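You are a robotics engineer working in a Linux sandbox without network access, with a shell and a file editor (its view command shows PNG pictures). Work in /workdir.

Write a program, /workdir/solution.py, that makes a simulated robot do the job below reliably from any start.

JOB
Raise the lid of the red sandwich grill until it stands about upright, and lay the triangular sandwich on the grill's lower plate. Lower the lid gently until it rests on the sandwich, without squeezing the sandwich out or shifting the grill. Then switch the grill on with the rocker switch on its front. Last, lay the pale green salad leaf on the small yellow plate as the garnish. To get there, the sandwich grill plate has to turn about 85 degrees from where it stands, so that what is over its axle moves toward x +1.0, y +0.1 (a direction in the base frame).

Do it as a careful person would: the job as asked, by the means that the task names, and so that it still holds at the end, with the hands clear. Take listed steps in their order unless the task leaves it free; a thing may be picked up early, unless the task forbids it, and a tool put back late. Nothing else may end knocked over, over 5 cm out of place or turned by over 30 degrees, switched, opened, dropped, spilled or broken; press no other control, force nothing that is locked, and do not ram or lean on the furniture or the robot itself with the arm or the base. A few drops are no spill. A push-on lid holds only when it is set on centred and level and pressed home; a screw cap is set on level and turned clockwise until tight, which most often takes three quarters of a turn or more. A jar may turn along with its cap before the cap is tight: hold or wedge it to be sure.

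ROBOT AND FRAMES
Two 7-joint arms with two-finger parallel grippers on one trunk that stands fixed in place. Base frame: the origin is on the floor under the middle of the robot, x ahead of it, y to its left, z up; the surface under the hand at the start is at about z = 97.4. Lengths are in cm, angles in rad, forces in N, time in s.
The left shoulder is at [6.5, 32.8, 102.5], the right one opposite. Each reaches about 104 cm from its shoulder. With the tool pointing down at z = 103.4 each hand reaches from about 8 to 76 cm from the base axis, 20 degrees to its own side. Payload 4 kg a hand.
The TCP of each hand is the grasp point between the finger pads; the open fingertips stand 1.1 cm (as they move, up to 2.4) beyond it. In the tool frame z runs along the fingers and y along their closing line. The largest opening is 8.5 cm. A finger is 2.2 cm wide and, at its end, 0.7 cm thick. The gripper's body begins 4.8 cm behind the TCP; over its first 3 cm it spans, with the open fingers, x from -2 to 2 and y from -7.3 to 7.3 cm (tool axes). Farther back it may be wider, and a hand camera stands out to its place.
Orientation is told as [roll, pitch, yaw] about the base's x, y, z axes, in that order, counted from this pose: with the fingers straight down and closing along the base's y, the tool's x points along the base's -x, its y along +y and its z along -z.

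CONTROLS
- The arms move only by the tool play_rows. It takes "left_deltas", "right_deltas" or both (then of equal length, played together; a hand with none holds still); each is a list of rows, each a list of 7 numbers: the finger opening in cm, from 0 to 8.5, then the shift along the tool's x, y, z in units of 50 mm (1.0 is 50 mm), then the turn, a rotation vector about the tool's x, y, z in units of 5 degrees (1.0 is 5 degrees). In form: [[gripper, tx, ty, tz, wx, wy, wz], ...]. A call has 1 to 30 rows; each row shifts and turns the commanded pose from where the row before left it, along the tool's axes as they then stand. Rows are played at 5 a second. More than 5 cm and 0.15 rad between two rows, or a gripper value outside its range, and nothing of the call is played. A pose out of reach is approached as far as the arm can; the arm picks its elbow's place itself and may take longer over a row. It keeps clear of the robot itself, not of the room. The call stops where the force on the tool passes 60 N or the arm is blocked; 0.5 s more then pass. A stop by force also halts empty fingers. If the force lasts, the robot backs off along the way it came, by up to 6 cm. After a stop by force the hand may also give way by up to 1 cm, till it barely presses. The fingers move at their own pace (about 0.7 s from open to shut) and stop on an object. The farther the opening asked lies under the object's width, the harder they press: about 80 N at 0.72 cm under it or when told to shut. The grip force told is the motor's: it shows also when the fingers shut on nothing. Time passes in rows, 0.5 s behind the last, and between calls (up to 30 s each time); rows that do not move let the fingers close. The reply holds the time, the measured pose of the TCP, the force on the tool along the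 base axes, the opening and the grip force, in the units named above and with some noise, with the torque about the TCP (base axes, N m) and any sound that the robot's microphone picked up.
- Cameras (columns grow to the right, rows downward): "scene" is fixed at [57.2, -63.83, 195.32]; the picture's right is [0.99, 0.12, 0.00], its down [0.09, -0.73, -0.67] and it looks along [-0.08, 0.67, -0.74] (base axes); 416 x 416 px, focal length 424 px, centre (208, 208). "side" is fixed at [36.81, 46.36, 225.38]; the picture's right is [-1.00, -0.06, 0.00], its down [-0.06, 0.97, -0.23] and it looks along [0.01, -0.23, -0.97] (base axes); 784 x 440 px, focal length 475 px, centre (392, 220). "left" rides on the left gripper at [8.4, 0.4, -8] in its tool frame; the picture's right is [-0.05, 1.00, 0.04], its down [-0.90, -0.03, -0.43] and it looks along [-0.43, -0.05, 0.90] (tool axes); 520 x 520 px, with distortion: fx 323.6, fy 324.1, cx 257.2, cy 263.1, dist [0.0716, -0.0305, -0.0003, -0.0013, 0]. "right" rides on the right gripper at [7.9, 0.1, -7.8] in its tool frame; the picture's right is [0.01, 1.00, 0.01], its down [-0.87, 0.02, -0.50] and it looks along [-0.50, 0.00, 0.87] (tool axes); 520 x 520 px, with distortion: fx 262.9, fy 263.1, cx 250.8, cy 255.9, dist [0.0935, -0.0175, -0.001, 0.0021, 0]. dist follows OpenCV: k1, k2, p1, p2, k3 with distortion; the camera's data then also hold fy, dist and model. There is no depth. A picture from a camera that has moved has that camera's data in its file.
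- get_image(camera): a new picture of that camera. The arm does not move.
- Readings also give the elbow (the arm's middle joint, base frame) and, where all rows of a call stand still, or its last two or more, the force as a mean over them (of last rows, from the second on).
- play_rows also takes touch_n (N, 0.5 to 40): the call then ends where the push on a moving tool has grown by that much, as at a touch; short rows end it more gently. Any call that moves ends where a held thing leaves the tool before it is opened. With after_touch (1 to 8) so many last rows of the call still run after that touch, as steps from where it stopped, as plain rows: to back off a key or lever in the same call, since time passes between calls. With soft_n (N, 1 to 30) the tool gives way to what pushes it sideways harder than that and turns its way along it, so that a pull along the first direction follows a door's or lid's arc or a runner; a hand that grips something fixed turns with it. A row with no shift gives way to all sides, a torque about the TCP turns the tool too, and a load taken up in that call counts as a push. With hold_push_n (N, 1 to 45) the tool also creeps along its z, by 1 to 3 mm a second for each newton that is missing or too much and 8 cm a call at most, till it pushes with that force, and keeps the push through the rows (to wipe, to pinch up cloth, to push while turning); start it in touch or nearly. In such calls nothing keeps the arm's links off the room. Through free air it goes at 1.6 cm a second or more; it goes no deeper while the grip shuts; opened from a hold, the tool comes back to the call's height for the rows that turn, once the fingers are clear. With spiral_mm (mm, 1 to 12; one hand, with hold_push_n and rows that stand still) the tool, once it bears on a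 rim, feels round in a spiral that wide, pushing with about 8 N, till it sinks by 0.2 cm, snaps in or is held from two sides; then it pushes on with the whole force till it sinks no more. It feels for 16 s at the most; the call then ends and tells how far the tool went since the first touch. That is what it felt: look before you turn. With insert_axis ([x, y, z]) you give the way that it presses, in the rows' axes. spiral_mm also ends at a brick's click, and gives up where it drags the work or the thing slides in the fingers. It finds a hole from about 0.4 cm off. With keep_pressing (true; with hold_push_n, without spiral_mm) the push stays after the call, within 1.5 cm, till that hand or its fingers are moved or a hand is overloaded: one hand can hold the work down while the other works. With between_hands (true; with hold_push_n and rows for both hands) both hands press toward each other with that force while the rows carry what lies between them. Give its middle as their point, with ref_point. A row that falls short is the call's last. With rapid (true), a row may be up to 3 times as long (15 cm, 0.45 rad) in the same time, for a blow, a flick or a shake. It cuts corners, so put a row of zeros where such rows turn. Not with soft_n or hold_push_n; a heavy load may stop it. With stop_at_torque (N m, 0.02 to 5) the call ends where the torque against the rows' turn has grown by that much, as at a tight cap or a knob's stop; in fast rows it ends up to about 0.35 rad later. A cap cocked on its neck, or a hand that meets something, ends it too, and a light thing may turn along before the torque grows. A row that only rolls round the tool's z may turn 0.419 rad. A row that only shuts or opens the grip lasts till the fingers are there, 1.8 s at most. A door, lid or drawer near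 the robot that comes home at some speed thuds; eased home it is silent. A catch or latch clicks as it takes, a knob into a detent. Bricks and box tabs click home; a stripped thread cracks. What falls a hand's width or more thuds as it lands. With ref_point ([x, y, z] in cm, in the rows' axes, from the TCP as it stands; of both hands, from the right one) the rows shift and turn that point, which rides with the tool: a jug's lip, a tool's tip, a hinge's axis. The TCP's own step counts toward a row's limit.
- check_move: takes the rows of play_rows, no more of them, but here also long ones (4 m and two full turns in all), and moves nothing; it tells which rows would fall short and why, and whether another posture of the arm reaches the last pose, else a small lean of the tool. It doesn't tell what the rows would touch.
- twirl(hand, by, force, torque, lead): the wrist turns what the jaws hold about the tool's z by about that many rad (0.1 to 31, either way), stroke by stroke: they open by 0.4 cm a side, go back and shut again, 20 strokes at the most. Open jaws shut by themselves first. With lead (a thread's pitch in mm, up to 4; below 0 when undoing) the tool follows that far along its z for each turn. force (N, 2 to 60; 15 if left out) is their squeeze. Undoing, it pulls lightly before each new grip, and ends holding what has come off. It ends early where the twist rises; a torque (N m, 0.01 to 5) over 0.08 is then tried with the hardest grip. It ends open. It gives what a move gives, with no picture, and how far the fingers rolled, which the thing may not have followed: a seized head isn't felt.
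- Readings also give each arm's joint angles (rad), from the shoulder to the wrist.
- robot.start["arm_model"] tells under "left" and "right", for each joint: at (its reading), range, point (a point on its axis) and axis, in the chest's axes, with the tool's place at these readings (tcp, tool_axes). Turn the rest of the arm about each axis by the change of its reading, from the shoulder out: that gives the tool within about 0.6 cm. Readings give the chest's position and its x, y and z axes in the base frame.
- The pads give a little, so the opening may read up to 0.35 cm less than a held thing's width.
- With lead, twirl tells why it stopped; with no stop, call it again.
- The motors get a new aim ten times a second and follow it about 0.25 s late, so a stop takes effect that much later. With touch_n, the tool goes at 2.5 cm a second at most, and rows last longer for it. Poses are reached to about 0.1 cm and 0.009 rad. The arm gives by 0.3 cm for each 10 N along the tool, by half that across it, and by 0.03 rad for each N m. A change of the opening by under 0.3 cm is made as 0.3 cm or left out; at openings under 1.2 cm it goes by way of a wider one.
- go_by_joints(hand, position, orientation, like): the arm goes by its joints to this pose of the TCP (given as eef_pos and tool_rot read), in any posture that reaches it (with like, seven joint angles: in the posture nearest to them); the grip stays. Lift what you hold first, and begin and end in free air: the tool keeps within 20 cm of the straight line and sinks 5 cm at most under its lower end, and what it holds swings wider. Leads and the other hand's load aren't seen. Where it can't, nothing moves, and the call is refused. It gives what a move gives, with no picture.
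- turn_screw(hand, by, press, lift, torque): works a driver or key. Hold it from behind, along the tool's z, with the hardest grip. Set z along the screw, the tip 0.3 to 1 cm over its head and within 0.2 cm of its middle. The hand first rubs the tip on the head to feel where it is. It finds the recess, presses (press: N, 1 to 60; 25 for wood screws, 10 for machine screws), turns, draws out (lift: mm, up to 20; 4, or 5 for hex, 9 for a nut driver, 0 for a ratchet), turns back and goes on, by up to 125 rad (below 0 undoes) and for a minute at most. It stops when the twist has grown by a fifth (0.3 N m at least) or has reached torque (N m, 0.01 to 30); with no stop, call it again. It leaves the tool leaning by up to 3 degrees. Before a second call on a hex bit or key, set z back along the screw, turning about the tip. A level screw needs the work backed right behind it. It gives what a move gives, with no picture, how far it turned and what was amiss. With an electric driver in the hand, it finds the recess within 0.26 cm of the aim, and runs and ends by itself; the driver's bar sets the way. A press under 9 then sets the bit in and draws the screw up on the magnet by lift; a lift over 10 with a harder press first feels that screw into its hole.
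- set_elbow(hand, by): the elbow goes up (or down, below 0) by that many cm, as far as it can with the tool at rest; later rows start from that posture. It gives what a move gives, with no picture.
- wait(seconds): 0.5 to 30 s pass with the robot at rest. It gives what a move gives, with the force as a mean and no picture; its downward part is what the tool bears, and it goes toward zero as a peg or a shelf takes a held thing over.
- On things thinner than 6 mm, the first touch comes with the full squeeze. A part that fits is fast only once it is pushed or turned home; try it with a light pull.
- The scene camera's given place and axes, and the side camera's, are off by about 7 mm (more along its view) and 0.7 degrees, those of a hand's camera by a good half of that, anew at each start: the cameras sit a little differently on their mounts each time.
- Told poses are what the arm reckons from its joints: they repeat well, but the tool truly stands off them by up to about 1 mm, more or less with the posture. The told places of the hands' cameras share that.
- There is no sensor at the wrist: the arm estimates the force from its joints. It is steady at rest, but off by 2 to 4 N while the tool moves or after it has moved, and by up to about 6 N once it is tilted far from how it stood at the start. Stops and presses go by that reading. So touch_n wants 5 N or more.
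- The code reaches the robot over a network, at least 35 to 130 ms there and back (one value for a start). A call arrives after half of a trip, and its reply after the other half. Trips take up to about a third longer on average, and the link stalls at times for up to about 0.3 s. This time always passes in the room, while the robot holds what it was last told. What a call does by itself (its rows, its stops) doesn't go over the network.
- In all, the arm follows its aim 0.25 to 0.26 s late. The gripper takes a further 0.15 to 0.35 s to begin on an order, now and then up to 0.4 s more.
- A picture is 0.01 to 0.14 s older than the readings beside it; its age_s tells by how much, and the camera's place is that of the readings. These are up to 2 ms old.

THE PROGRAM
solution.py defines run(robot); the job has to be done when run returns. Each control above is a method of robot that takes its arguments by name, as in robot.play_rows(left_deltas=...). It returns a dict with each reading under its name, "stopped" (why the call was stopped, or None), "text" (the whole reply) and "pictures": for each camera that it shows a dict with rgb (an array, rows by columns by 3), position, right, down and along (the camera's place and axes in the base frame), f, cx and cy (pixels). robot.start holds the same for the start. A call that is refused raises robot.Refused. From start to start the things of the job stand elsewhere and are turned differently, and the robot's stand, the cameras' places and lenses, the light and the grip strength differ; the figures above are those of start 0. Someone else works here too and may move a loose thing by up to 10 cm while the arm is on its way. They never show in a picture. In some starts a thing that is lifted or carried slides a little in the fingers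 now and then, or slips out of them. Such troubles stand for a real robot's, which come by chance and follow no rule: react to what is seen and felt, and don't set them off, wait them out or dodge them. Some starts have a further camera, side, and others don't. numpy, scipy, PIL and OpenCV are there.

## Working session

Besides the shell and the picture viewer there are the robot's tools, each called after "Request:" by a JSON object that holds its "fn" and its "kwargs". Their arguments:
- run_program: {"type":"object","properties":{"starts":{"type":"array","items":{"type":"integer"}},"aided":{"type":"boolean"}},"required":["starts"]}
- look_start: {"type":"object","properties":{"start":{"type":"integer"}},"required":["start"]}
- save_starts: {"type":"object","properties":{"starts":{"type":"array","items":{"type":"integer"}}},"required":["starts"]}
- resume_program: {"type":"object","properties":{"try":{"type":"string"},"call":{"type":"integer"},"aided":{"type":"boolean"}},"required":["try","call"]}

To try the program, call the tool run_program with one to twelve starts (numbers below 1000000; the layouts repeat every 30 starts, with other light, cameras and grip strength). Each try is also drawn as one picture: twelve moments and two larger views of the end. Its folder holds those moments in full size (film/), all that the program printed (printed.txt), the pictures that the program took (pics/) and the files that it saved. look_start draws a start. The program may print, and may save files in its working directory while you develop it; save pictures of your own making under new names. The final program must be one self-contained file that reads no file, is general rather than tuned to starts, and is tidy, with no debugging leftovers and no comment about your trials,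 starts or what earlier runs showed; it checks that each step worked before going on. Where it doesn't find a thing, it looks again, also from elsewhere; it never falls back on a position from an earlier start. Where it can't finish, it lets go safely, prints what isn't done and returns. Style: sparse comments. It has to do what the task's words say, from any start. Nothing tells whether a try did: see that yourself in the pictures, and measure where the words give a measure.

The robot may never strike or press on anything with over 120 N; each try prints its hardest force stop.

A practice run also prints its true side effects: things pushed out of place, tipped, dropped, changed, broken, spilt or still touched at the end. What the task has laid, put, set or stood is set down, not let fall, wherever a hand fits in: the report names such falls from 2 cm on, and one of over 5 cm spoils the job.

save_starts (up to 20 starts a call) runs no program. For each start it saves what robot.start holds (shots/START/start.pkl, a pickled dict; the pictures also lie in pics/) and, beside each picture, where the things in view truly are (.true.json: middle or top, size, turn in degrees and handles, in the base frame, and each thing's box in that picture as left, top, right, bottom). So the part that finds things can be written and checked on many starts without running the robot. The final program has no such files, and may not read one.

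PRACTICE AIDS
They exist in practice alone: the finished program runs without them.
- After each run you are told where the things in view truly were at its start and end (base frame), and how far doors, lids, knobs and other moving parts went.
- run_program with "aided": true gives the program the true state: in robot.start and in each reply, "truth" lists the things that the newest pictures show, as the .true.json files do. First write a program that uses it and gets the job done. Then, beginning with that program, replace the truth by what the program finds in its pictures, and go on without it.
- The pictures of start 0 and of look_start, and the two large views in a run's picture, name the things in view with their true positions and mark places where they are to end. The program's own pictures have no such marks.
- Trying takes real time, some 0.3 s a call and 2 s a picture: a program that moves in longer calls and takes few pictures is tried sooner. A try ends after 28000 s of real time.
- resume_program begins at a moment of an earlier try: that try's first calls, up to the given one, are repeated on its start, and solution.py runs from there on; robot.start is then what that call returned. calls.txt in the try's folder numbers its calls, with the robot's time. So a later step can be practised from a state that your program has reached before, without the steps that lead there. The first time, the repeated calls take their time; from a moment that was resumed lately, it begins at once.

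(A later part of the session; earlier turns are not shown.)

View /workdir/pics/s.png

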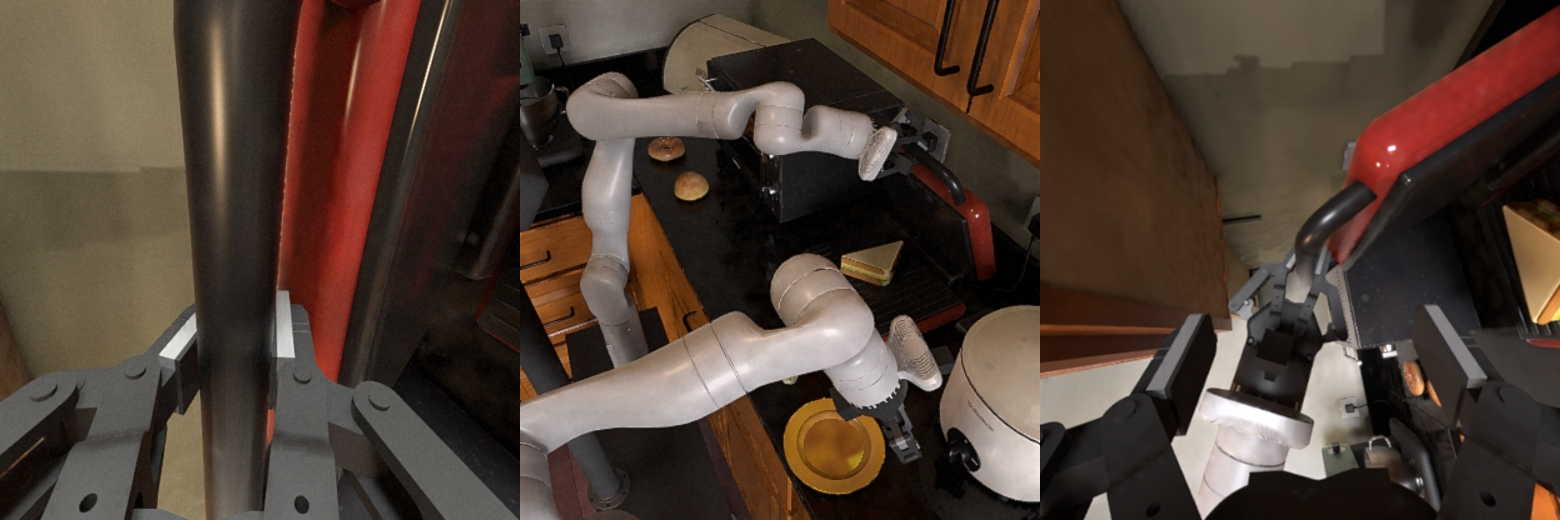

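```bash
cd /workdir; ls; wc -l src/*; cat src/e_arm.py
```

```text
dev
pics
runs
shots
solution.py
src
src_bak1
src_bak2
src_bak3
start0
   84 src/a_base.py
  175 src/b_view.py
  168 src/c_things.py
   71 src/d_room.py
  122 src/e_arm.py
  708 src/f_job.py
 1328 total
# ---------------------------------------------------------------- the arms

UPPER_ARM, FOREARM, HAND_LENGTH = 42.1, 31.4, 31.0
EASY_POSTURE = [0.0, 0.0, 0.0, 1.6, 0.0, 1.2, 0.0]


class Arm:
    """One arm. A pose is (position, tool axes); `goal` is the commanded pose, from which rows count."""

    def __init__(self, robot, hand):
        self.robot, self.hand = robot, hand
        self.side = 1 if hand == 'left' else -1
        self.shoulder = np.array([6.5, 32.8 * self.side, 102.5])
        self.opening = OPEN
        self.mount = np.zeros(6)
        self.read(robot.start)
        self.goal = self.p, self.R
        picture = robot.start['pictures'][hand]
        self.eye = (np.array(picture['position']) - self.p) @ self.R
        self.gaze = np.array(picture['along']) @ self.R

    def read(self, reply):
        self.text, self.stopped = reply['text'], reply['stopped']
        self.p = np.array(reply[self.hand + '_eef_pos'])
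        self.R = Rot.from_euler('xyz', reply[self.hand + '_tool_rot']).as_matrix() @ DOWN
        self.force = np.array(reply[self.hand + '_force'])
        self.width = reply[self.hand + '_width']
        self.squeeze = reply[self.hand + '_gripper_force']
        self.joints = np.array(reply[self.hand + '_joint angles'])

    def distance(self, points):
        """As for a Solid: the hand is an obstacle to the other one."""
        balls = np.vstack([hand_balls(self.width), finger_balls(self.width)])
        return (cdist(points, self.p + balls[:, :3] @ self.R.T) - balls[:, 3]).min(1) - 1

    def twist(self, p, R):
        """The tool's turn about its own axis, counted so that it never wraps inside the wrist's range."""
        heading = bearing(p - self.shoulder)
        return heading + (bearing((between(R[:, 2], -UP) @ R @ DOWN)[:, 0]) - heading) % 360

    def strain(self, p, R, straight_wrist=False):
        """0 for an easy pose; about 1 where the arm comes to one of its limits or to the trunk."""
        wrist = p - HAND_LENGTH * R[:, 2] - self.shoulder
        reach = norm(wrist)
        lift = np.arccos(np.clip((UPPER_ARM ** 2 + reach ** 2 - FOREARM ** 2) / (2 * UPPER_ARM * reach), -1, 1))
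        elbow = rz(bearing(wrist)) @ ry(-np.degrees(np.arcsin(wrist[2] / reach) + lift))[:, 0] * UPPER_ARM
        across = np.cross(R[:, 2], wrist - elbow)
        bend = bearing([(wrist - elbow) @ R[:, 2], norm(across)])
        roll = max(abs(bearing([across @ R[:, 1], across @ R[:, 0]])), abs(self.twist(p, R) - bearing(p - self.shoulder) - 180))
        limits = [0, (reach - 67) / 4, (38 - reach) / 10, (bend - 100) / 15, (26 - norm((wrist + self.shoulder)[:2])) / 12]
        return max(limits + ([] if straight_wrist else [(35 - bend) / 30, (roll - 110) / 45]))

    def line(self, start, end, step=4.0, turn=7.5):
        """Poses from after `start` up to `end`, at most `step` cm and `turn` degrees apart."""
        (p0, R0), (p1, R1) = start, end
        swing = Rot.from_matrix(between(R0[:, 2], R1[:, 2])).as_rotvec()
        t0, t1 = self.twist(p0, R0), self.twist(p1, R1)
        count = int(max(norm(p1 - p0) / step, (abs(t1 - t0) + 1.2 * np.degrees(norm(swing))) / turn)) + 1
        return [(p0 + (p1 - p0) * s, between(-UP, Rot.from_rotvec(swing * s).apply(R0[:, 2])) @ rz(t0 + (t1 - t0) * s) @ DOWN)
                for s in np.arange(1, count + 1) / count]

    def path(self, stops, **pace):
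        return [pose for a, b in zip([self.goal, *stops], stops) for pose in self.line(a, b, **pace)]

    def rows(self, poses, openings=None):
        openings = [self.opening] * len(poses) if openings is None else openings
        return [[float(opening), *((p1 - p0) @ R0 / 5).tolist(), *(Rot.from_matrix(R0.T @ R1).as_rotvec(degrees=True) / 5).tolist()]
                for (p0, R0), (p1, R1), opening in zip([self.goal, *poses], poses, openings)]

    def play(self, poses, openings=None, **options):
        """Plays one row a pose; tells whether the last one was reached."""
        rows = self.rows(poses, openings)
        self.opening = rows[-1][0]
        for i in range(0, len(rows), 30):
            self.read(self.robot.play_rows(**{self.hand + '_deltas': rows[i:i + 30]}, **options))
            if self.stopped or 'out of reach' in self.text or norm(self.p - poses[:i + 30][-1][0]) > 2:
                self.goal = self.p, self.R
                return False
        self.goal = poses[-1]
        return True

    def go(self, *stops, step=4.0, turn=7.5, **options):
        return self.play(self.path(stops, step=step, turn=turn), **options)

    def nudge(self, shift):
        return self.go((self.goal[0] + shift, self.goal[1]))

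    def lift(self, pose, step):
        """Goes on even where the robot stops because a lightly held thing seems to have left the fingers."""
        return any(self.go(pose, step=step) for _ in range(3))

    def settle(self, pose):
        """In free air: takes out what is left between the measured pose and this one."""
        self.goal = self.p, self.R
        return self.go(pose, step=2)

    def grip(self, opening):
        for _ in range(3):
            if self.play([self.goal], [opening]):
                return

    def swing_to(self, pose):
        p, R = pose
        try:
            self.read(self.robot.go_by_joints(hand=self.hand, position=p.tolist(), like=EASY_POSTURE,
                                              orientation=Rot.from_matrix(R @ DOWN).as_euler('xyz').tolist()))
        except self.robot.Refused:
            return False
        self.goal = self.p, self.R
        return norm(self.p - p) < 2

    def viewpoint(self, eye, target, twist):
        """The tool pose that has the camera at `eye`, looking at `target`."""
        R = rz(twist) @ DOWN
        R = between(R @ self.gaze, np.subtract(target, eye)) @ R
        return np.array(eye, float) - R @ self.eye, R

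    def view(self):
        reply = self.robot.get_image(camera=self.hand)
        return View(reply['pictures'][self.hand], self.p, self.R, self.width, self.mount)
```

```bash
cd /workdir; sed -n 1,420p src/f_job.py
```

```text
# ---------------------------------------------------------------- finding and getting about

class Kitchen:
    """What is known of the workplace, and moves and looks that use it."""

    def __init__(self, robot):
        self.left, self.right = Arm(robot, 'left'), Arm(robot, 'right')
        self.grill = self.site = None
        self.things = {}

    @property
    def inward(self):
        return rz(self.grill[3])[:, 0]

    def fixtures(self):
        return [Solid(self.site, points) for points in NEIGHBOURS]

    def loose(self, without=None):
        return [Solid(self.things[kind.name], kind.points) for kind in (SANDWICH, LEAF, PLATE)
                if kind.name in self.things and kind is not without]

    def solids(self, without=None):
        return self.fixtures() + grill_solids(self.grill) + self.loose(without)

    def room(self, poses, opening, solids, load=()):
        return np.minimum(gaps(poses, hand_balls(opening), solids, self.site[2]),
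                          gaps(poses, np.vstack([finger_balls(opening), *load]), solids) + 1)

    def travel(self, arm, goal, holding=None, load=(), **pace):
        """Moves through free air to a pose, on a way that keeps clear of everything known."""
        start = arm.goal = arm.p, arm.R
        stops = [goal]
        if self.grill is not None:
            other = self.right if arm is self.left else self.left
            solids, out = [*self.solids(holding), other], -self.inward
            detours = [[], [3 * UP], [9 * UP], [7 * out], [7 * out + UP, 8 * out + 12 * UP], [16 * out], [22 * out]]
            least = np.inf
            for a, b in itertools.product(detours, repeat=2):
                way = [(start[0] + d, start[1]) for d in a] + [(goal[0] + d, goal[1]) for d in b[::-1]] + [goal]
                length = sum(norm(q[0] - p[0]) for p, q in zip([start, *way], way)) / 40
                if length < least:
                    poses = arm.path(way, step=3, turn=15)
                    tight = tightness(self.room(poses, arm.opening, solids, load))
                    cost = length + tight.max() + tight.sum() / 5 + 2 * max(arm.strain(*pose) for pose in poses) ** 2
                    if holding:
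                        cost += max(0, COUNTER_EDGE + 6 - min(local(self.site, p)[0] for p, _ in way))
                    if cost < least:
                        stops, least = way, cost
        if arm.go(*stops, **pace):
            return norm(arm.p - goal[0]) < 0.3 or arm.settle(goal)
        return False

    def rest_pose(self, arm):
        return np.array([38, 30.0 * arm.side, 122]), aim(0, 25, 170)

    def ease(self, arm):
        """Swings the arm, in free air, into a posture that is far from its joints' limits."""
        return any(arm.swing_to((self.rest_pose(arm)[0] + [dx, 0, 0], aim(0, 25, spin)))
                   for dx, spin in ((0, 170), (1, 165), (5, 150), (5, 210), (8, 110)))

    def unwind(self, arm):
        self.travel(arm, self.rest_pose(arm))
        self.ease(arm)

    def reach(self, arm, goal):
        """Moves the empty hand to a pose, from another posture if need be."""
        if self.travel(arm, goal):
            return True
        self.unwind(arm)
        return self.travel(arm, goal)

    def freshen(self, arm):
        if np.abs(arm.joints[[0, 2, 4]]).max() > 1.7 or arm.joints[5] < 0:
            self.unwind(arm)

    def get_ready(self, arm):
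        arm.play([(arm.p + dz * UP, arm.R) for dz in (4, 8)])
        if not self.ease(arm):
            raise Failed(f'the {arm.hand} arm cannot get into its working posture')

    def look(self, arm, eye, target, turn):
        """A view of a target from about `eye`, with the camera about `turn` degrees round from the hand's far side."""
        twist = bearing(eye - arm.shoulder) + 180 + turn
        shifts = [np.zeros(3)] if self.grill is None else [
            dx * self.inward + dz * UP for dx in (0, -7, -14, 5, 10) for dz in (0, 6)]
        options = list(itertools.product(shifts, (0, -25, 25, -50, 50)))
        poses = [arm.viewpoint(eye + shift, target, twist + extra) for shift, extra in options]
        costs = np.array([norm(shift) / 20 + abs(extra) / 100 + 3 * arm.strain(*pose) ** 2
                          for (shift, extra), pose in zip(options, poses)])
        if self.grill is not None:
            costs += tightness(self.room(poses, arm.opening, self.solids()) - 2)
        self.reach(arm, poses[costs.argmin()])
        return arm.view()

    def look_at_grill(self, arm, eye, target, turn):
        return self.look(arm, placed(self.grill, eye), placed(self.grill, target), turn)

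    def find_grill(self):
        """Finds the shut grill, and with it the counter's height and how the left camera sits."""
        arm, views = self.left, []
        sigma = [3, 3, 3, 8, 0.08, 0.01]
        for shift in np.array([[0, 0, 0], [-4, -10, 3], [-4, 18, 3]]):
            for eye, target, turn in (([42, 28, 131], [62, 15, 97], 78), ([44, 14, 136], [61, 12, 97], 25),
                                      ([42, -4, 131], [62, 11, 97], -50)):
                views.append(self.look(arm, eye + shift, target + shift, turn))
            pose = rough_grill(views[-3:])
            if pose is None:
                continue
            pose, match, _ = fit_outline(views[-3:], View.redness, grill_shape, pose, sigma, (24, 12, 6, 4), True)
            if match < 0.6:
                arm.mount[:] = 0
                continue
            self.grill = self.site = pose
            views += [self.look_at_grill(arm, [-42, -10, 27], [-8, -2, 4], -60),
                      self.look_at_grill(arm, [-38, -2, 36], [-22, 3, 0], -20)]
            pose, match, _ = fit_outline(views[-5:], View.redness, grill_shape, pose, sigma, (12, 6, 3), True)
            if match > 0.7:
                self.grill = self.site = pose
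                for kind in (SANDWICH, LEAF):
                    self.detect(views[-1], kind)
                return
        raise Failed('the grill was not found')

    def refit_grill(self, view, search):
        """Updates the grill's place and its lid's angle from one view; tells whether they matched."""
        moves = itertools.product((0, -5, 5, -10, 10), (0, -5, 5, -10, 10), (0, -15, 15)) if search else [(0, 0, 0)]
        sigma = [4, 4, 0.01, 10, 1e-4, 4] if search else [0.5, 0.5, 0.01, 1, 1e-4, 4]
        best, best_score = None, 0.0
        for dx, dy, turn in moves:
            place = self.grill[:5] + [dx, dy, 0, turn, 0]
            for angle in (0, 12, 24)[:2 if search else 3] if lid_is_down(view, place) else (LID_STOP,):
                pose, match, visible = fit_outline([view], View.redness, grill_shape, np.r_[place, angle], sigma,
                                                   (30, 16, 8, 4) if search else (16, 8, 4))
                if match > 0.68 and visible > 0.2 and match ** 3 * visible > best_score:
                    best, best_score = pose, match ** 3 * visible
        if best is None:
            return False
        doubt = 1 if view.mount.any() else 3
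        if norm(best[:2] - self.grill[:2]) < 0.5 * doubt and abs(best[3] - self.grill[3]) < 1.3 * doubt:
            best[:5] = self.grill[:5]
        self.grill = best
        return True

    def check_grill(self, arm):
        """Looks where the grill stands and how far its lid is open; returns the view."""
        eyes = ([-38, -4, 34], [-36, 6, 38], [-38, -12, 30]) if arm is self.left else ([-34, -20, 34], [-30, -12, 38])
        for eye, turn in zip(eyes, (-50, 10, -70)):
            view = self.look_at_grill(arm, eye, [-7, 0, 5], turn)
            if self.refit_grill(view, search=False) or self.refit_grill(view, search=True):
                return view
        raise Failed('the grill was not found again')

    def on_counter(self, points):
        x, y, _ = np.moveaxis(local(self.site, points), -1, 0)
        return (x > COUNTER_EDGE - 2) & (x < np.where(np.abs(y) < 29, 12, -11)) & ~self.on_grill(points, 0)

    def on_grill(self, points, margin=3):
        x, y, _ = np.moveaxis(local(self.grill, points), -1, 0)
        return (x > margin - 14) & (x < 10.5 - margin) & (np.abs(y) < 15 - margin)

    def on_plate(self, points, margin=-3):
        return np.linalg.norm(local(self.things[PLATE.name], points)[..., :2], axis=-1) < 9.2 - margin

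    def detect(self, view, kind, near=None):
        """Searches one view for a thing, on each surface where it can lie, and notes what it finds."""
        size, z = self.site[4], self.site[2]
        surfaces = [(kind, placed(self.site, [-20, 0, 0]), 62, self.on_counter)]
        if kind is SANDWICH and self.grill[5] > 45:
            surfaces.insert(0, (kind, placed(self.grill, HOT_PLATE), 24, lambda points: self.on_grill(points, 0)))
        if kind is LEAF and PLATE.name in self.things:
            surfaces.append((LEAF_ON_PLATE, placed(self.things[PLATE.name], PLATE_FLOOR * UP), 20, self.on_plate))
        for look, centre, span, allowed in surfaces:
            screens = [*lid_parts(self.grill), placed(self.site, OVEN), placed(self.site, COOKER)]
            if centre[2] < z + 3:
                screens.append(placed(self.grill, BODY))
            if near is not None:
                centre, span = np.r_[near[:2], centre[2]], 13
            pose = spot(view, look, centre, span, size, screens, allowed, self.things.get(kind.name))
            if pose is not None:
                self.things[kind.name] = pose
                return pose
        return None

    def find(self, arm, kind):
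        """Looks where the thing was last seen, then along the whole counter."""
        along = {SANDWICH.name: (27, 5, 45, -15), LEAF.name: (-8, 12, -30, 28), PLATE.name: (-32, -12, -50)}[kind.name]
        spots = [placed(self.site, [-28, y, 0]) for y in along]
        if kind is SANDWICH:
            spots.append(placed(self.grill, [-12, 0, 3]))
        if kind.name in self.things:
            spots.insert(0, self.things[kind.name][:3])
        for (height, turn), point in itertools.product(((33, 0), (28, -60), (28, 60)), spots):
            view = self.look(arm, point - 4 * self.inward + height * UP, point - 2 * self.inward, turn)
            pose = self.detect(view, kind)
            if pose is not None:
                return pose
        raise Failed(f'the {kind.name} was not found')


# ---------------------------------------------------------------- the job

# A hold on the handle: where along it, the hand's lean to the side, and its tilts with the lid down and up.
Hold = collections.namedtuple('Hold', 'along skew low high', defaults=[82])
Grasp = collections.namedtuple('Grasp', 'arm kind thing grip points release')


class Job(Kitchen):
    """The steps of the job. While a hand holds something, `let_go` is the safe way to be rid of it."""

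    let_go = None

    def free_hands(self):
        if self.let_go:
            self.let_go()

    def on_bar(self, hold, angle, slack=0.0):
        """The tool pose that has the lid's handle between the pads, or on the lower one if they are `slack` apart."""
        tilt = np.interp(angle, [0, 45, 65, 85, 100], [hold.low, max(hold.low, 45), 62, hold.high - 4, hold.high])
        R = rz(self.grill[3]) @ ry(-tilt) @ rx(hold.skew) @ rz(90) @ DOWN
        bar = placed(self.grill, with_lid(BAR + [0, hold.along, 0], angle))
        return bar + slack / 2 * R[:, 1] * np.sign(R[2, 1]) - PAD_MIDDLE * R[:, 2], R

    def choose_hold(self):
        solids = self.fixtures() + self.loose()

        def cost(hold):
            poses = [self.on_bar(hold, angle) for angle in (0, 20, 45, 65, 75, 85, 100)]
            return (4 * max(self.left.strain(*pose, straight_wrist=True) for pose in poses) ** 2
                    + tightness(self.room(poses, 4, solids).min())
                    + abs(hold.along) / 12 + abs(hold.skew) / 20 + abs(hold.low - 42) / 30 + abs(hold.high - 82) / 20)

        options = itertools.product((0, 3, 6, -3, -6), (0, -8, -16, 8), (42, 35, 28), (82, 86, 90))
        return min(itertools.starmap(Hold, options), key=cost)

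    def take_bar(self, hold, angle):
        arm = self.left
        p, R = self.on_bar(hold, angle)
        way = [self.on_bar(hold, a) for a in (50, 65, 80) if angle > 90] + [(p - 5 * R[:, 2], R)]
        arm.grip(4.8)
        if self.reach(arm, way[0]) and arm.go(*way, step=2, turn=3) and arm.settle((p, R)):
            for under in (0.2, 0.55):
                arm.grip(BAR_WIDTH * self.grill[4] - under)
                if arm.squeeze > 9:
                    self.let_go = lambda: self.let_down(hold, 9.5)
                    return True
        self.leave_bar(hold)
        return False

    def leave_bar(self, hold):
        arm = self.left
        self.let_go = None
        if arm.opening < 4.2:
            arm.grip(4.2)
        p, R = arm.goal
        arm.go((p - 6 * R[:, 2], R), *[self.on_bar(hold, a) for a in (80, 65, 50) if self.grill[5] > 90], step=2, turn=3)
        arm.grip(OPEN)

    def outward(self, angle):
        return -(rz(self.grill[3]) @ ry(angle + BAR_ANGLE))[:, 0]

    def swing(self, hold, end):
        """Carries the gripped handle along its arc; returns the angle reached.

        Low down the hand gives way, so as not to drag the grill. Higher up it keeps to
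        the arc, or the handle would roll off the pads.
        """
        arm, start = self.left, self.grill[5]
        give = (arm.p - self.on_bar(hold, start)[0]) @ self.outward(start)
        for angle in np.linspace(start, end, int(abs(end - start) / 7) + 2)[1:]:
            p, R = self.on_bar(hold, angle)
            if not arm.go((p + give * self.outward(angle), R), step=1.3, turn=3):
                break
            pull = arm.force @ self.outward(angle) - 1
            if angle > 30:
                give, pull = 0.65 * give, pull - np.clip(pull, -5, 5)
            give += np.clip(pull / 27, -0.45, 0.45)
        x, _, z = local(self.grill, arm.p + PAD_MIDDLE * arm.R[:, 2]) - HINGE
        self.grill = np.r_[self.grill[:5], bearing([-x, z]) - BAR_ANGLE]
        return self.grill[5]

    def let_down(self, hold, end):
        """Lowers the gripped lid. Once past its balance it only lies on the lower finger, so nothing presses on it."""
        arm = self.left
        for _ in range(3):
            if self.grill[5] > 71:
                self.swing(hold, 66)
        start, bar = self.grill[5], BAR_WIDTH * self.grill[4]
        offset = arm.goal[0] - self.on_bar(hold, start)[0]
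        slow = max(min(start, 48) - 20, end + 1)
        angles = np.r_[np.arange(start, slow, -2), np.arange(slow, end, -0.8), end]
        slacks = np.interp(angles, [slow, min(start, 48)], [3.4, 0.3])
        fades = np.interp(angles, [max(start - 16, slow), start], [0, 1])
        poses = [self.on_bar(hold, angle, slack) for angle, slack in zip(angles, slacks)]
        poses = [(p + fade * offset, R) for (p, R), fade in zip(poses, fades)]
        arm.grip(bar + 0.3)
        for _ in range(3):
            at = int(np.argmin([norm(p - arm.p) for p, _ in poses]))
            if arm.go(poses[at], step=1) and arm.play(poses[at:], bar + slacks[at:]):
                break
        arm.go(self.on_bar(hold, end + 3), step=0.6)
        self.grill = np.r_[self.grill[:5], end + 3]
        self.leave_bar(hold)

    def raise_lid(self):
        for _ in range(3):
            hold = self.choose_hold()
            if self.take_bar(hold, self.grill[5] if self.grill[5] > 3 else 0):
                if self.swing(hold, LID_STOP - 3) > 90:
                    self.leave_bar(hold)
                else:
                    self.let_down(hold, -2)
            self.check_grill(self.left)
            if self.grill[5] > 85:
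                return
            self.unwind(self.left)
        raise Failed('the lid does not stay open')

    def lower_lid(self):
        for short in (0, 4, 8, 0):
            self.freshen(self.left)
            self.grill = np.r_[self.grill[:5], LID_STOP - short]
            hold = self.choose_hold()
            if self.take_bar(hold, self.grill[5]):
                self.let_down(hold, 9.5)
            self.check_grill(self.left)
            if self.grill[5] < 4:
                raise Failed('the lid has shut with no sandwich under it')
            if self.grill[5] < 30:
                return
        raise Failed('the lid did not come down')

    def plan_grip(self, arm, kind, closing, opening, shut, most_lean, set_down):
        """The grip and the pose before it that suit picking up and setting down best, and the room that they leave."""
        thing, solids = self.things[kind.name], self.solids(kind)
        tips = box([-1.1, -shut / 2 - 0.7, tip_reach(shut)], [1.1, shut / 2 + 0.7, tip_reach(shut)])
        clear = max(np.ptp(kind.points[:, 2]) + 1.2, 3)
        options = []
        for flip, lean in itertools.product((0, 180), range(-most_lean, most_lean + 1, 10)):
            R = rz(thing[3] + closing - 90 + flip) @ ry(lean) @ DOWN
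            p = thing[:3] + (0.4 - (tips @ R[2]).min()) * UP
            befores = [p + clear * R[:, 2] / R[2, 2], p + clear * UP]
            rooms = self.room([(q, R) for q in (p, *befores)], opening, solids)
            room = min(rooms[0], rooms[1:].max())
            cost = 2 * tightness(room) + 4 * arm.strain(p, R) ** 2 + ((lean - 4) / most_lean) ** 2
            options.append((cost + 5 * (room < 0.3), ((p, R), (befores[rooms[1:].argmax()], R), room)))
        best, least = None, np.inf
        for cost, plan in sorted(options, key=lambda option: option[0]):
            if cost < least:
                p, R = plan[0]
                cost += self.plan_set_down(arm, R, set_down + (p[2] - thing[2]) * UP, opening, solids)[0]
                if cost < least:
                    best, least = plan, cost
        return best

    def plan_set_down(self, arm, R, p, opening, solids):
        turns = np.arange(-180, 180, 15)
        poses = [(p, rz(turn) @ R) for turn in turns]
        room = np.minimum(self.room([(p + 3 * UP, Q) for _, Q in poses], opening, solids), gaps(poses, hand_balls(opening), solids))
        costs = tightness(room - 1) + [4 * arm.strain(*pose) ** 2 + abs(arm.twist(*pose) - arm.twist(p, R)) / 400 for pose in poses]
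        return costs.min(), poses[costs.argmin()]

    def pick(self, arm, kind, closing, opening, shut, most_lean, set_down):
        """Grips a thing across its middle and lifts it; returns the Grasp, or None."""
        arm.grip(opening)
        for _ in range(6):
            planned = self.things[kind.name]
            grip, before, room = self.plan_grip(arm, kind, closing, opening, shut, most_lean, set_down)
            if kind is LEAF and room < 0.3:
                self.draw_out_leaf()
                return None
            if room < -1:
                raise Failed(f'there is no room to grip the {kind.name}')
            if not self.reach(arm, before):
                return None
            thing = self.detect(arm.view(), kind, near=planned)
            if thing is None:
                thing = self.find(arm, kind)
                if norm(thing[:3] - planned[:3]) > 1 or not self.reach(arm, before):
                    continue
            turn = wrap(thing[3] - planned[3]) if kind is SANDWICH else wrap(2 * (thing[3] - planned[3])) / 2
            if norm(thing[:3] - planned[:3]) > 0.8 or abs(turn) > 8:
                continue
            grip, before = ((thing[:3] + rz(turn) @ (p - planned[:3]), rz(turn) @ R) for p, R in (grip, before))
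            if not (arm.settle(before) and arm.go(grip, step=1.2)):
                arm.go(before, step=2)
                return None
            if kind is LEAF:
                shift = self.pinch_leaf(grip, thing)
                thing, grip, before = thing + [*shift, 0, 0], (grip[0] + shift, grip[1]), (before[0] + shift, before[1])
            else:
                arm.grip(shut)
            grasp = Grasp(arm, kind, thing, grip, (placed(thing, kind.points) - grip[0]) @ grip[1], min(opening, shut + 2))
            self.let_go = lambda: self.put_back(grasp)
            arm.lift(before, step=1)
            if self.holds(grasp, arm.view()):
                return grasp
            self.set_down(grasp, grasp.grip)
            return None
        return None

    def pinch_leaf(self, grip, leaf):
        """Grips the leaf's edges with the fingertips right on the counter, and draws it in from the counter's edge.

        Returns how far it was drawn.
        """
        arm, (p, R), width = self.right, grip, LEAF_WIDTH * leaf[4]
        arm.grip(width + 0.6)
        arm.go((p - 0.75 * UP, R), step=0.3)
        arm.go((np.r_[p[:2], arm.p[2] + 0.17], R))
        for share in (0.93, 0.85, LEAF_FOLDED):
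            arm.grip(share * width)
            # It folds as it is squeezed, and its rib needs room to go down.
            if arm.squeeze > 1.8:
                arm.nudge(0.25 * UP)
        needed = max(0, COUNTER_EDGE + 7 - local(self.site, leaf[:3])[0])
        for shift in np.outer([1, 0.5] if needed else [], needed * self.inward):
            if self.room([(p + shift, R)], width, self.solids(LEAF))[0] > 1:
                arm.lift((p + shift + 0.3 * UP, R), step=0.8)
                return shift
        return np.zeros(3)
```

```bash
cd /workdir; sed -n 420,720p src/f_job.py
```

```text
        return np.zeros(3)

    def holds(self, grasp, view):
        """Whether the thing is between the fingers: felt there or, since the leaf hardly resists, seen there."""
        arm = grasp.arm
        if grasp.kind is LEAF:
            image, expected = view.paleness(), view.cover([arm.p + grasp.points @ arm.R.T]) & view.free()
            if np.sum(image[expected] > 1.4 * np.percentile(image[view.free()], 20) + 10) > 0.6 * expected.sum():
                return True
        felt = arm.squeeze
        for _ in range(5):
            if felt < 1.5:
                arm.play([arm.goal])
                felt += arm.squeeze
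        return felt >= 1.5

    def carry(self, grasp, goal):
        """Takes the held thing to a pose; returns the view from there, or None if it was lost on the way."""
        arm = grasp.arm
        corners = grasp.points[ConvexHull(grasp.points).vertices]
        for _ in range(4):
            arrived = self.travel(arm, goal, grasp.kind, np.c_[corners, np.full(len(corners), 1.3)], step=2.5, turn=6)
            if not arrived:
                arm.nudge(2 * UP)
            view = arm.view()
            if not self.holds(grasp, view):
                self.open_hand(grasp)
                return None
            if arrived:
                return view
        self.put_back(grasp)
        return None

    def set_down(self, grasp, pose):
        arm = grasp.arm
        if not arm.go(pose, step=0.6) and arm.p[2] > pose[0][2] + 0.7:
            arm.go(pose, step=0.6)
        self.open_hand(grasp)

    def put_back(self, grasp):
        p, R = grasp.grip
        self.travel(grasp.arm, (p + 3 * UP, R), grasp.kind, step=2.5, turn=6)
        self.set_down(grasp, grasp.grip)

    def open_hand(self, grasp):
        arm, (p, R) = grasp.arm, grasp.grip
        turn = bearing((arm.R @ R.T)[:, 0])
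        self.things[grasp.kind.name] = grasp.thing + [*(arm.p - p), turn, 0]
        self.let_go = None
        arm.grip(grasp.release)
        arm.go((arm.goal[0] + (np.ptp(grasp.kind.points[:, 2]) + 1) * arm.R[:, 2] / arm.R[2, 2], arm.goal[1]), step=1.5)

    def lies_on_grill(self, sandwich):
        return self.on_grill(placed(sandwich, SANDWICH.points), 1).all()

    def load_sandwich(self):
        arm = self.left
        for _ in range(7):
            self.freshen(arm)
            sandwich = self.find(arm, SANDWICH)
            if self.lies_on_grill(sandwich):
                return
            target = placed(self.grill, HOT_PLATE)
            width = SANDWICH_WIDTH * (sandwich[4] + self.site[4]) / 2
            grasp = self.pick(arm, SANDWICH, 90, OPEN, width - 0.95, 40, target)
            if grasp:
                height = grasp.grip[0][2] - grasp.thing[2]
                p, R = self.plan_set_down(arm, grasp.grip[1], target + height * UP, OPEN, self.solids(SANDWICH))[1]
                if self.carry(grasp, (p + 3 * UP, R)):
                    self.set_down(grasp, (p, R))
                    sandwich = self.detect(self.check_grill(arm), SANDWICH)
                    if sandwich is not None and self.lies_on_grill(sandwich):
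                        return
        raise Failed('the sandwich did not get onto the grill')

    def park_left(self):
        self.reach(self.left, (np.array([32.0, 50, 123]), aim(20, 20, 170)))

    def survey(self, sigma, calibrate=False):
        """Fits the grill to three views of the right camera; returns its pose and the view of the counter before it."""
        arm = self.right
        views = [self.check_grill(arm), self.look_at_grill(arm, [-26, -6, 36], [-12, -2, 4], 40),
                 self.look_at_grill(arm, [-30, -20, 36], [-24, -16, 0], -10)]
        pose, match, _ = fit_outline(views, View.redness, grill_shape, self.grill, sigma, (14, 7, 3), calibrate)
        return pose if match > 0.6 else self.grill, views[-1]

    def change_hands(self):
        """Parks the left hand and finds how the right camera sits, by the grill."""
        self.park_left()
        view = self.survey([0.1, 0.1, 0.05, 0.3, 1e-4, 2], calibrate=True)[1]
        for kind in (PLATE, LEAF):
            self.detect(view, kind)

    def plan_press(self, height):
        """Poses that lay the shut fingertips' edge aslant over the rocker's lower lip, where it has most leverage.

        They lie farther off, on the counter and just before the lip. Also tells the room that they leave to the leaf.
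        """
        solids = self.solids(LEAF)
        leaf = [Solid(self.things[LEAF.name], LEAF.points)] if LEAF.name in self.things else []
        options = []
        for heading, tilt in itertools.product(range(40, 76, 5), range(45, 66, 5)):
            z = aim(self.grill[3] + heading, tilt, 0)[:, 2]
            y = np.cross(z, self.inward) / norm(np.cross(z, self.inward))
            R = np.c_[np.cross(y, z), y, z]
            p = placed(self.grill, ROCKER + [-1, 0, height]) - R @ TIP_EDGE
            lowest = p[2] + (SHUT_TIPS @ R[2]).min() - self.site[2]
            way = (p - 3 * z - 1.5 * self.inward + UP, R), (p - lowest * UP, R), (p, R)
            to_leaf = gaps(way, np.vstack([finger_balls(0), hand_balls(0)]), leaf).min()
            room = gaps([*way, (p + self.inward, R)], hand_balls(0), solids, self.site[2] - 0.5).min()
            cost = tightness(room) + tightness(max(3 * to_leaf, 0.6)) / 2 + 2 * self.right.strain(p, R) ** 2
            options.append((cost - 2 * abs(y[2]), way, to_leaf))
        return min(options, key=lambda option: option[0])[1:]

    def feel_counter(self, pose):
        """Corrects the counter's height by a touch; in this pose the fingertips should just be on it."""
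        arm, (p, R) = self.right, pose
        if arm.go((p + 0.8 * UP, R), step=1.2):
            arm.go((p - 1.3 * UP, R), step=0.075, touch_n=5)
            rise = np.eye(6)[2] * (arm.p[2] - p[2])
            if arm.stopped and norm(rise) < 0.7:
                self.grill, self.site = self.grill + rise, self.site + rise

    def press(self, braced):
        """Pushes the rocker's lower lip in, bit by bit, until it clicks or the grill begins to slide.

        The push slants down as far as the fingertips hold, which adds leverage and keeps the grill
        in place. If `braced`, the other hand pulls as hard on the handle, straight away from the hinge.
        """
        arm, other = self.right, self.left
        axes, outward = rz(self.grill[3]), self.outward(self.grill[5])
        start, rest = arm.goal[0], other.goal[0]
        most, play = (44, 0.9) if braced else (22, 0.2)
        arm.nudge(0.12 * self.inward)
        tare, other_tare, touch, peak = arm.force, other.force, 0, 0
        for _ in range(45):
            push, _, lift = (tare - arm.force) @ axes
            depth, aside, rise = (arm.p - start) @ axes
            peak = max(peak, push)
            if 'click' in arm.text or arm.stopped or push < 0.8 * peak - 2.5 or rise < -0.5 or touch > 1.3:
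                break
            if push < 2.5:
                touch, step = depth, [0.12, 0, 0]
            elif peak < most and depth < touch + play:
                slant = 0.55 + 2.5 * rise
                step = [0.12, -0.4 * aside, np.clip(-(lift + slant * (push + 2)) / 20, -0.1, 0.05)]
                if braced:
                    pull = (other_tare - other.force) @ outward
                    other.nudge(np.clip((push - pull) / 25, -0.1, 0.25) * outward)
            else:
                break
            arm.nudge(axes @ step)
            if 'click' in other.text:
                break
        clicked = 'click' in arm.text + other.text
        for share in (1 / 3, 1 / 2, 1) if braced else ():
            other.nudge(share * (rest - other.goal[0]))
            arm.nudge(share * (arm.p - arm.goal[0]))
        arm.go((arm.p - (arm.p - start) @ self.inward * self.inward, arm.goal[1]), step=0.7)
        return clicked

    def lamp_glow(self):
        """How white the lamp beside the rocker looks from the front."""
        view = self.look_at_grill(self.right, [-32, -22, 27], LAMP, -30)
        return view.rgb.min(2)[view.cover([placed(self.grill, LAMP + BALL * 0.8)])].max(initial=0)

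    def steady_grill(self):
        """Takes the resting lid's handle from above, over the switch; tells whether it has it."""
        solids = [*self.solids(), self.right]

        def cost(hold):
            pose = self.on_bar(hold, self.grill[5])
            room = gaps([pose], hand_balls(4.8), solids)[0]
            return 4 * self.left.strain(*pose) ** 2 + tightness(room) + hold.low / 30 + hold.along / 2

        options = itertools.product((-7.5, -5, -3), (-10, -20, -30, -40), (-16, 0, 16, 32))
        hold = min(itertools.starmap(Hold, options), key=cost)
        if self.take_bar(hold, self.grill[5]):
            self.let_go = lambda: self.leave_bar(hold)
        return self.let_go is not None

    def switch_on(self):
        arm = self.right
        self.change_hands()
        dark = self.lamp_glow()
        for height, firmly in ((-0.75, False), (-0.7, True), (-0.5, True), (-0.9, True)):
            if self.plan_press(height)[1] < 0.2:
                self.draw_out_leaf()
            far, grounded, (p, R) = self.plan_press(height)[0]
            arm.grip(0)
            if self.reach(arm, far):
                seen_level = self.site[2]
                self.feel_counter(grounded)
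                ready = arm.settle((p + (self.site[2] - seen_level) * UP, R))
                clicked = ready and self.press(braced=firmly and self.steady_grill())
                if firmly:
                    self.free_hands()
                    self.park_left()
                arm.go(far, step=1.5)
                glow = self.lamp_glow()
                if glow > dark + 70 or (clicked and glow > 140):
                    return
            self.grill = self.survey([1, 1, 0.01, 3, 1e-4, 2])[0]
        raise Failed("the grill's lamp did not come on")

    def draw_out_leaf(self):
        """Sets a fingertip into the leaf's hollow and slides it away from the grill."""
        arm, solids = self.right, self.solids(LEAF)
        leaf = self.find(arm, LEAF)
        options = []
        for heading, tilt, spin in itertools.product(range(-30, 61, 15), (25, 35, 45, 55), (90, 135, 180)):
            R = aim(self.grill[3] + heading, tilt, spin)
            corners = SHUT_TIPS @ R.T
            p = leaf[:3] + 0.45 * UP - corners[corners[:, 2] < corners[:, 2].min() + 0.01].mean(0)
            way = [(p - 3 * R[:, 2] + UP, R), (p + 1.5 * UP, R), (p, R), (p - 6 * self.inward, R)]
            room = self.room(way, 0, solids).min()
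            if room > 0:
                options.append((tightness(room) + 2 * max(arm.strain(*pose) for pose in way) ** 2 + tilt / 60, way))
        arm.grip(0)
        if options:
            far, *way = min(options, key=lambda option: option[0])[1]
            if self.reach(arm, far):
                arm.go(*way, step=0.6)
                arm.go((arm.goal[0] + 3 * UP, far[1]), step=1)
        self.find(arm, LEAF)

    def serve(self, grasp, confirm):
        """Takes the held leaf to the plate, wherever that stands by then, and lays it down.

        With `confirm`, the leaf is put back unless the plate is seen under it.
        """
        arm = grasp.arm
        height = grasp.grip[0][2] - grasp.thing[2]
        for _ in range(3):
            plate = self.things[PLATE.name]
            target = placed(plate, PLATE_FLOOR * UP) + height * UP
            p, R = self.plan_set_down(arm, arm.goal[1], target, grasp.release, self.solids(LEAF))[1]
            view = self.carry(grasp, (p + 3.2 * UP, R))
            if not view:
                return
            view.gripper.append(arm.p + grasp.points @ arm.R.T)
            now = self.detect(view, PLATE, near=plate)
            if now is None and confirm:
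                break
            if now is None or norm(now[:2] - plate[:2]) < 1:
                self.set_down(grasp, (p, R))
                return
        self.put_back(grasp)

    def garnish(self):
        arm = self.right
        self.reach(arm, (placed(self.site, [-31, -20, 20]), aim(15, 20, 180)))
        tried = []
        for _ in range(8):
            self.freshen(arm)
            arm.grip(max(arm.opening, 5))
            plate = self.find(arm, PLATE)
            leaf = self.find(arm, LEAF)
            if self.on_plate(leaf[:3], 6):
                return
            width = LEAF_WIDTH * leaf[4]
            grasp = self.pick(arm, LEAF, 0, width + 2, LEAF_FOLDED * width, 30, placed(plate, PLATE_FLOOR * UP))
            if grasp:
                self.serve(grasp, confirm=all(norm(plate[:2] - place) > 1 for place in tried))
                tried.append(plate[:2])
        raise Failed('the leaf did not get onto the plate')

    def withdraw(self):
        self.free_hands()
        for arm in (self.right, self.left):
            if self.grill is not None and norm(arm.p - self.rest_pose(arm)[0]) > 1:
                self.reach(arm, self.rest_pose(arm))


def run(robot):
    job = Job(robot)
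    steps = [('raising the lid', job.raise_lid), ('laying the sandwich on the grill', job.load_sandwich),
             ('lowering the lid', job.lower_lid), ('switching the grill on', job.switch_on),
             ('laying the leaf on the plate', job.garnish)]
    try:
        job.get_ready(job.right)
        job.get_ready(job.left)
        job.find_grill()
        while steps:
            steps[0][1]()
            steps.pop(0)
    except (Failed, robot.Refused) as reason:
        print(f'Stopped: {reason}. Not done: {", ".join(name for name, _ in steps)}.')
    job.withdraw()
```

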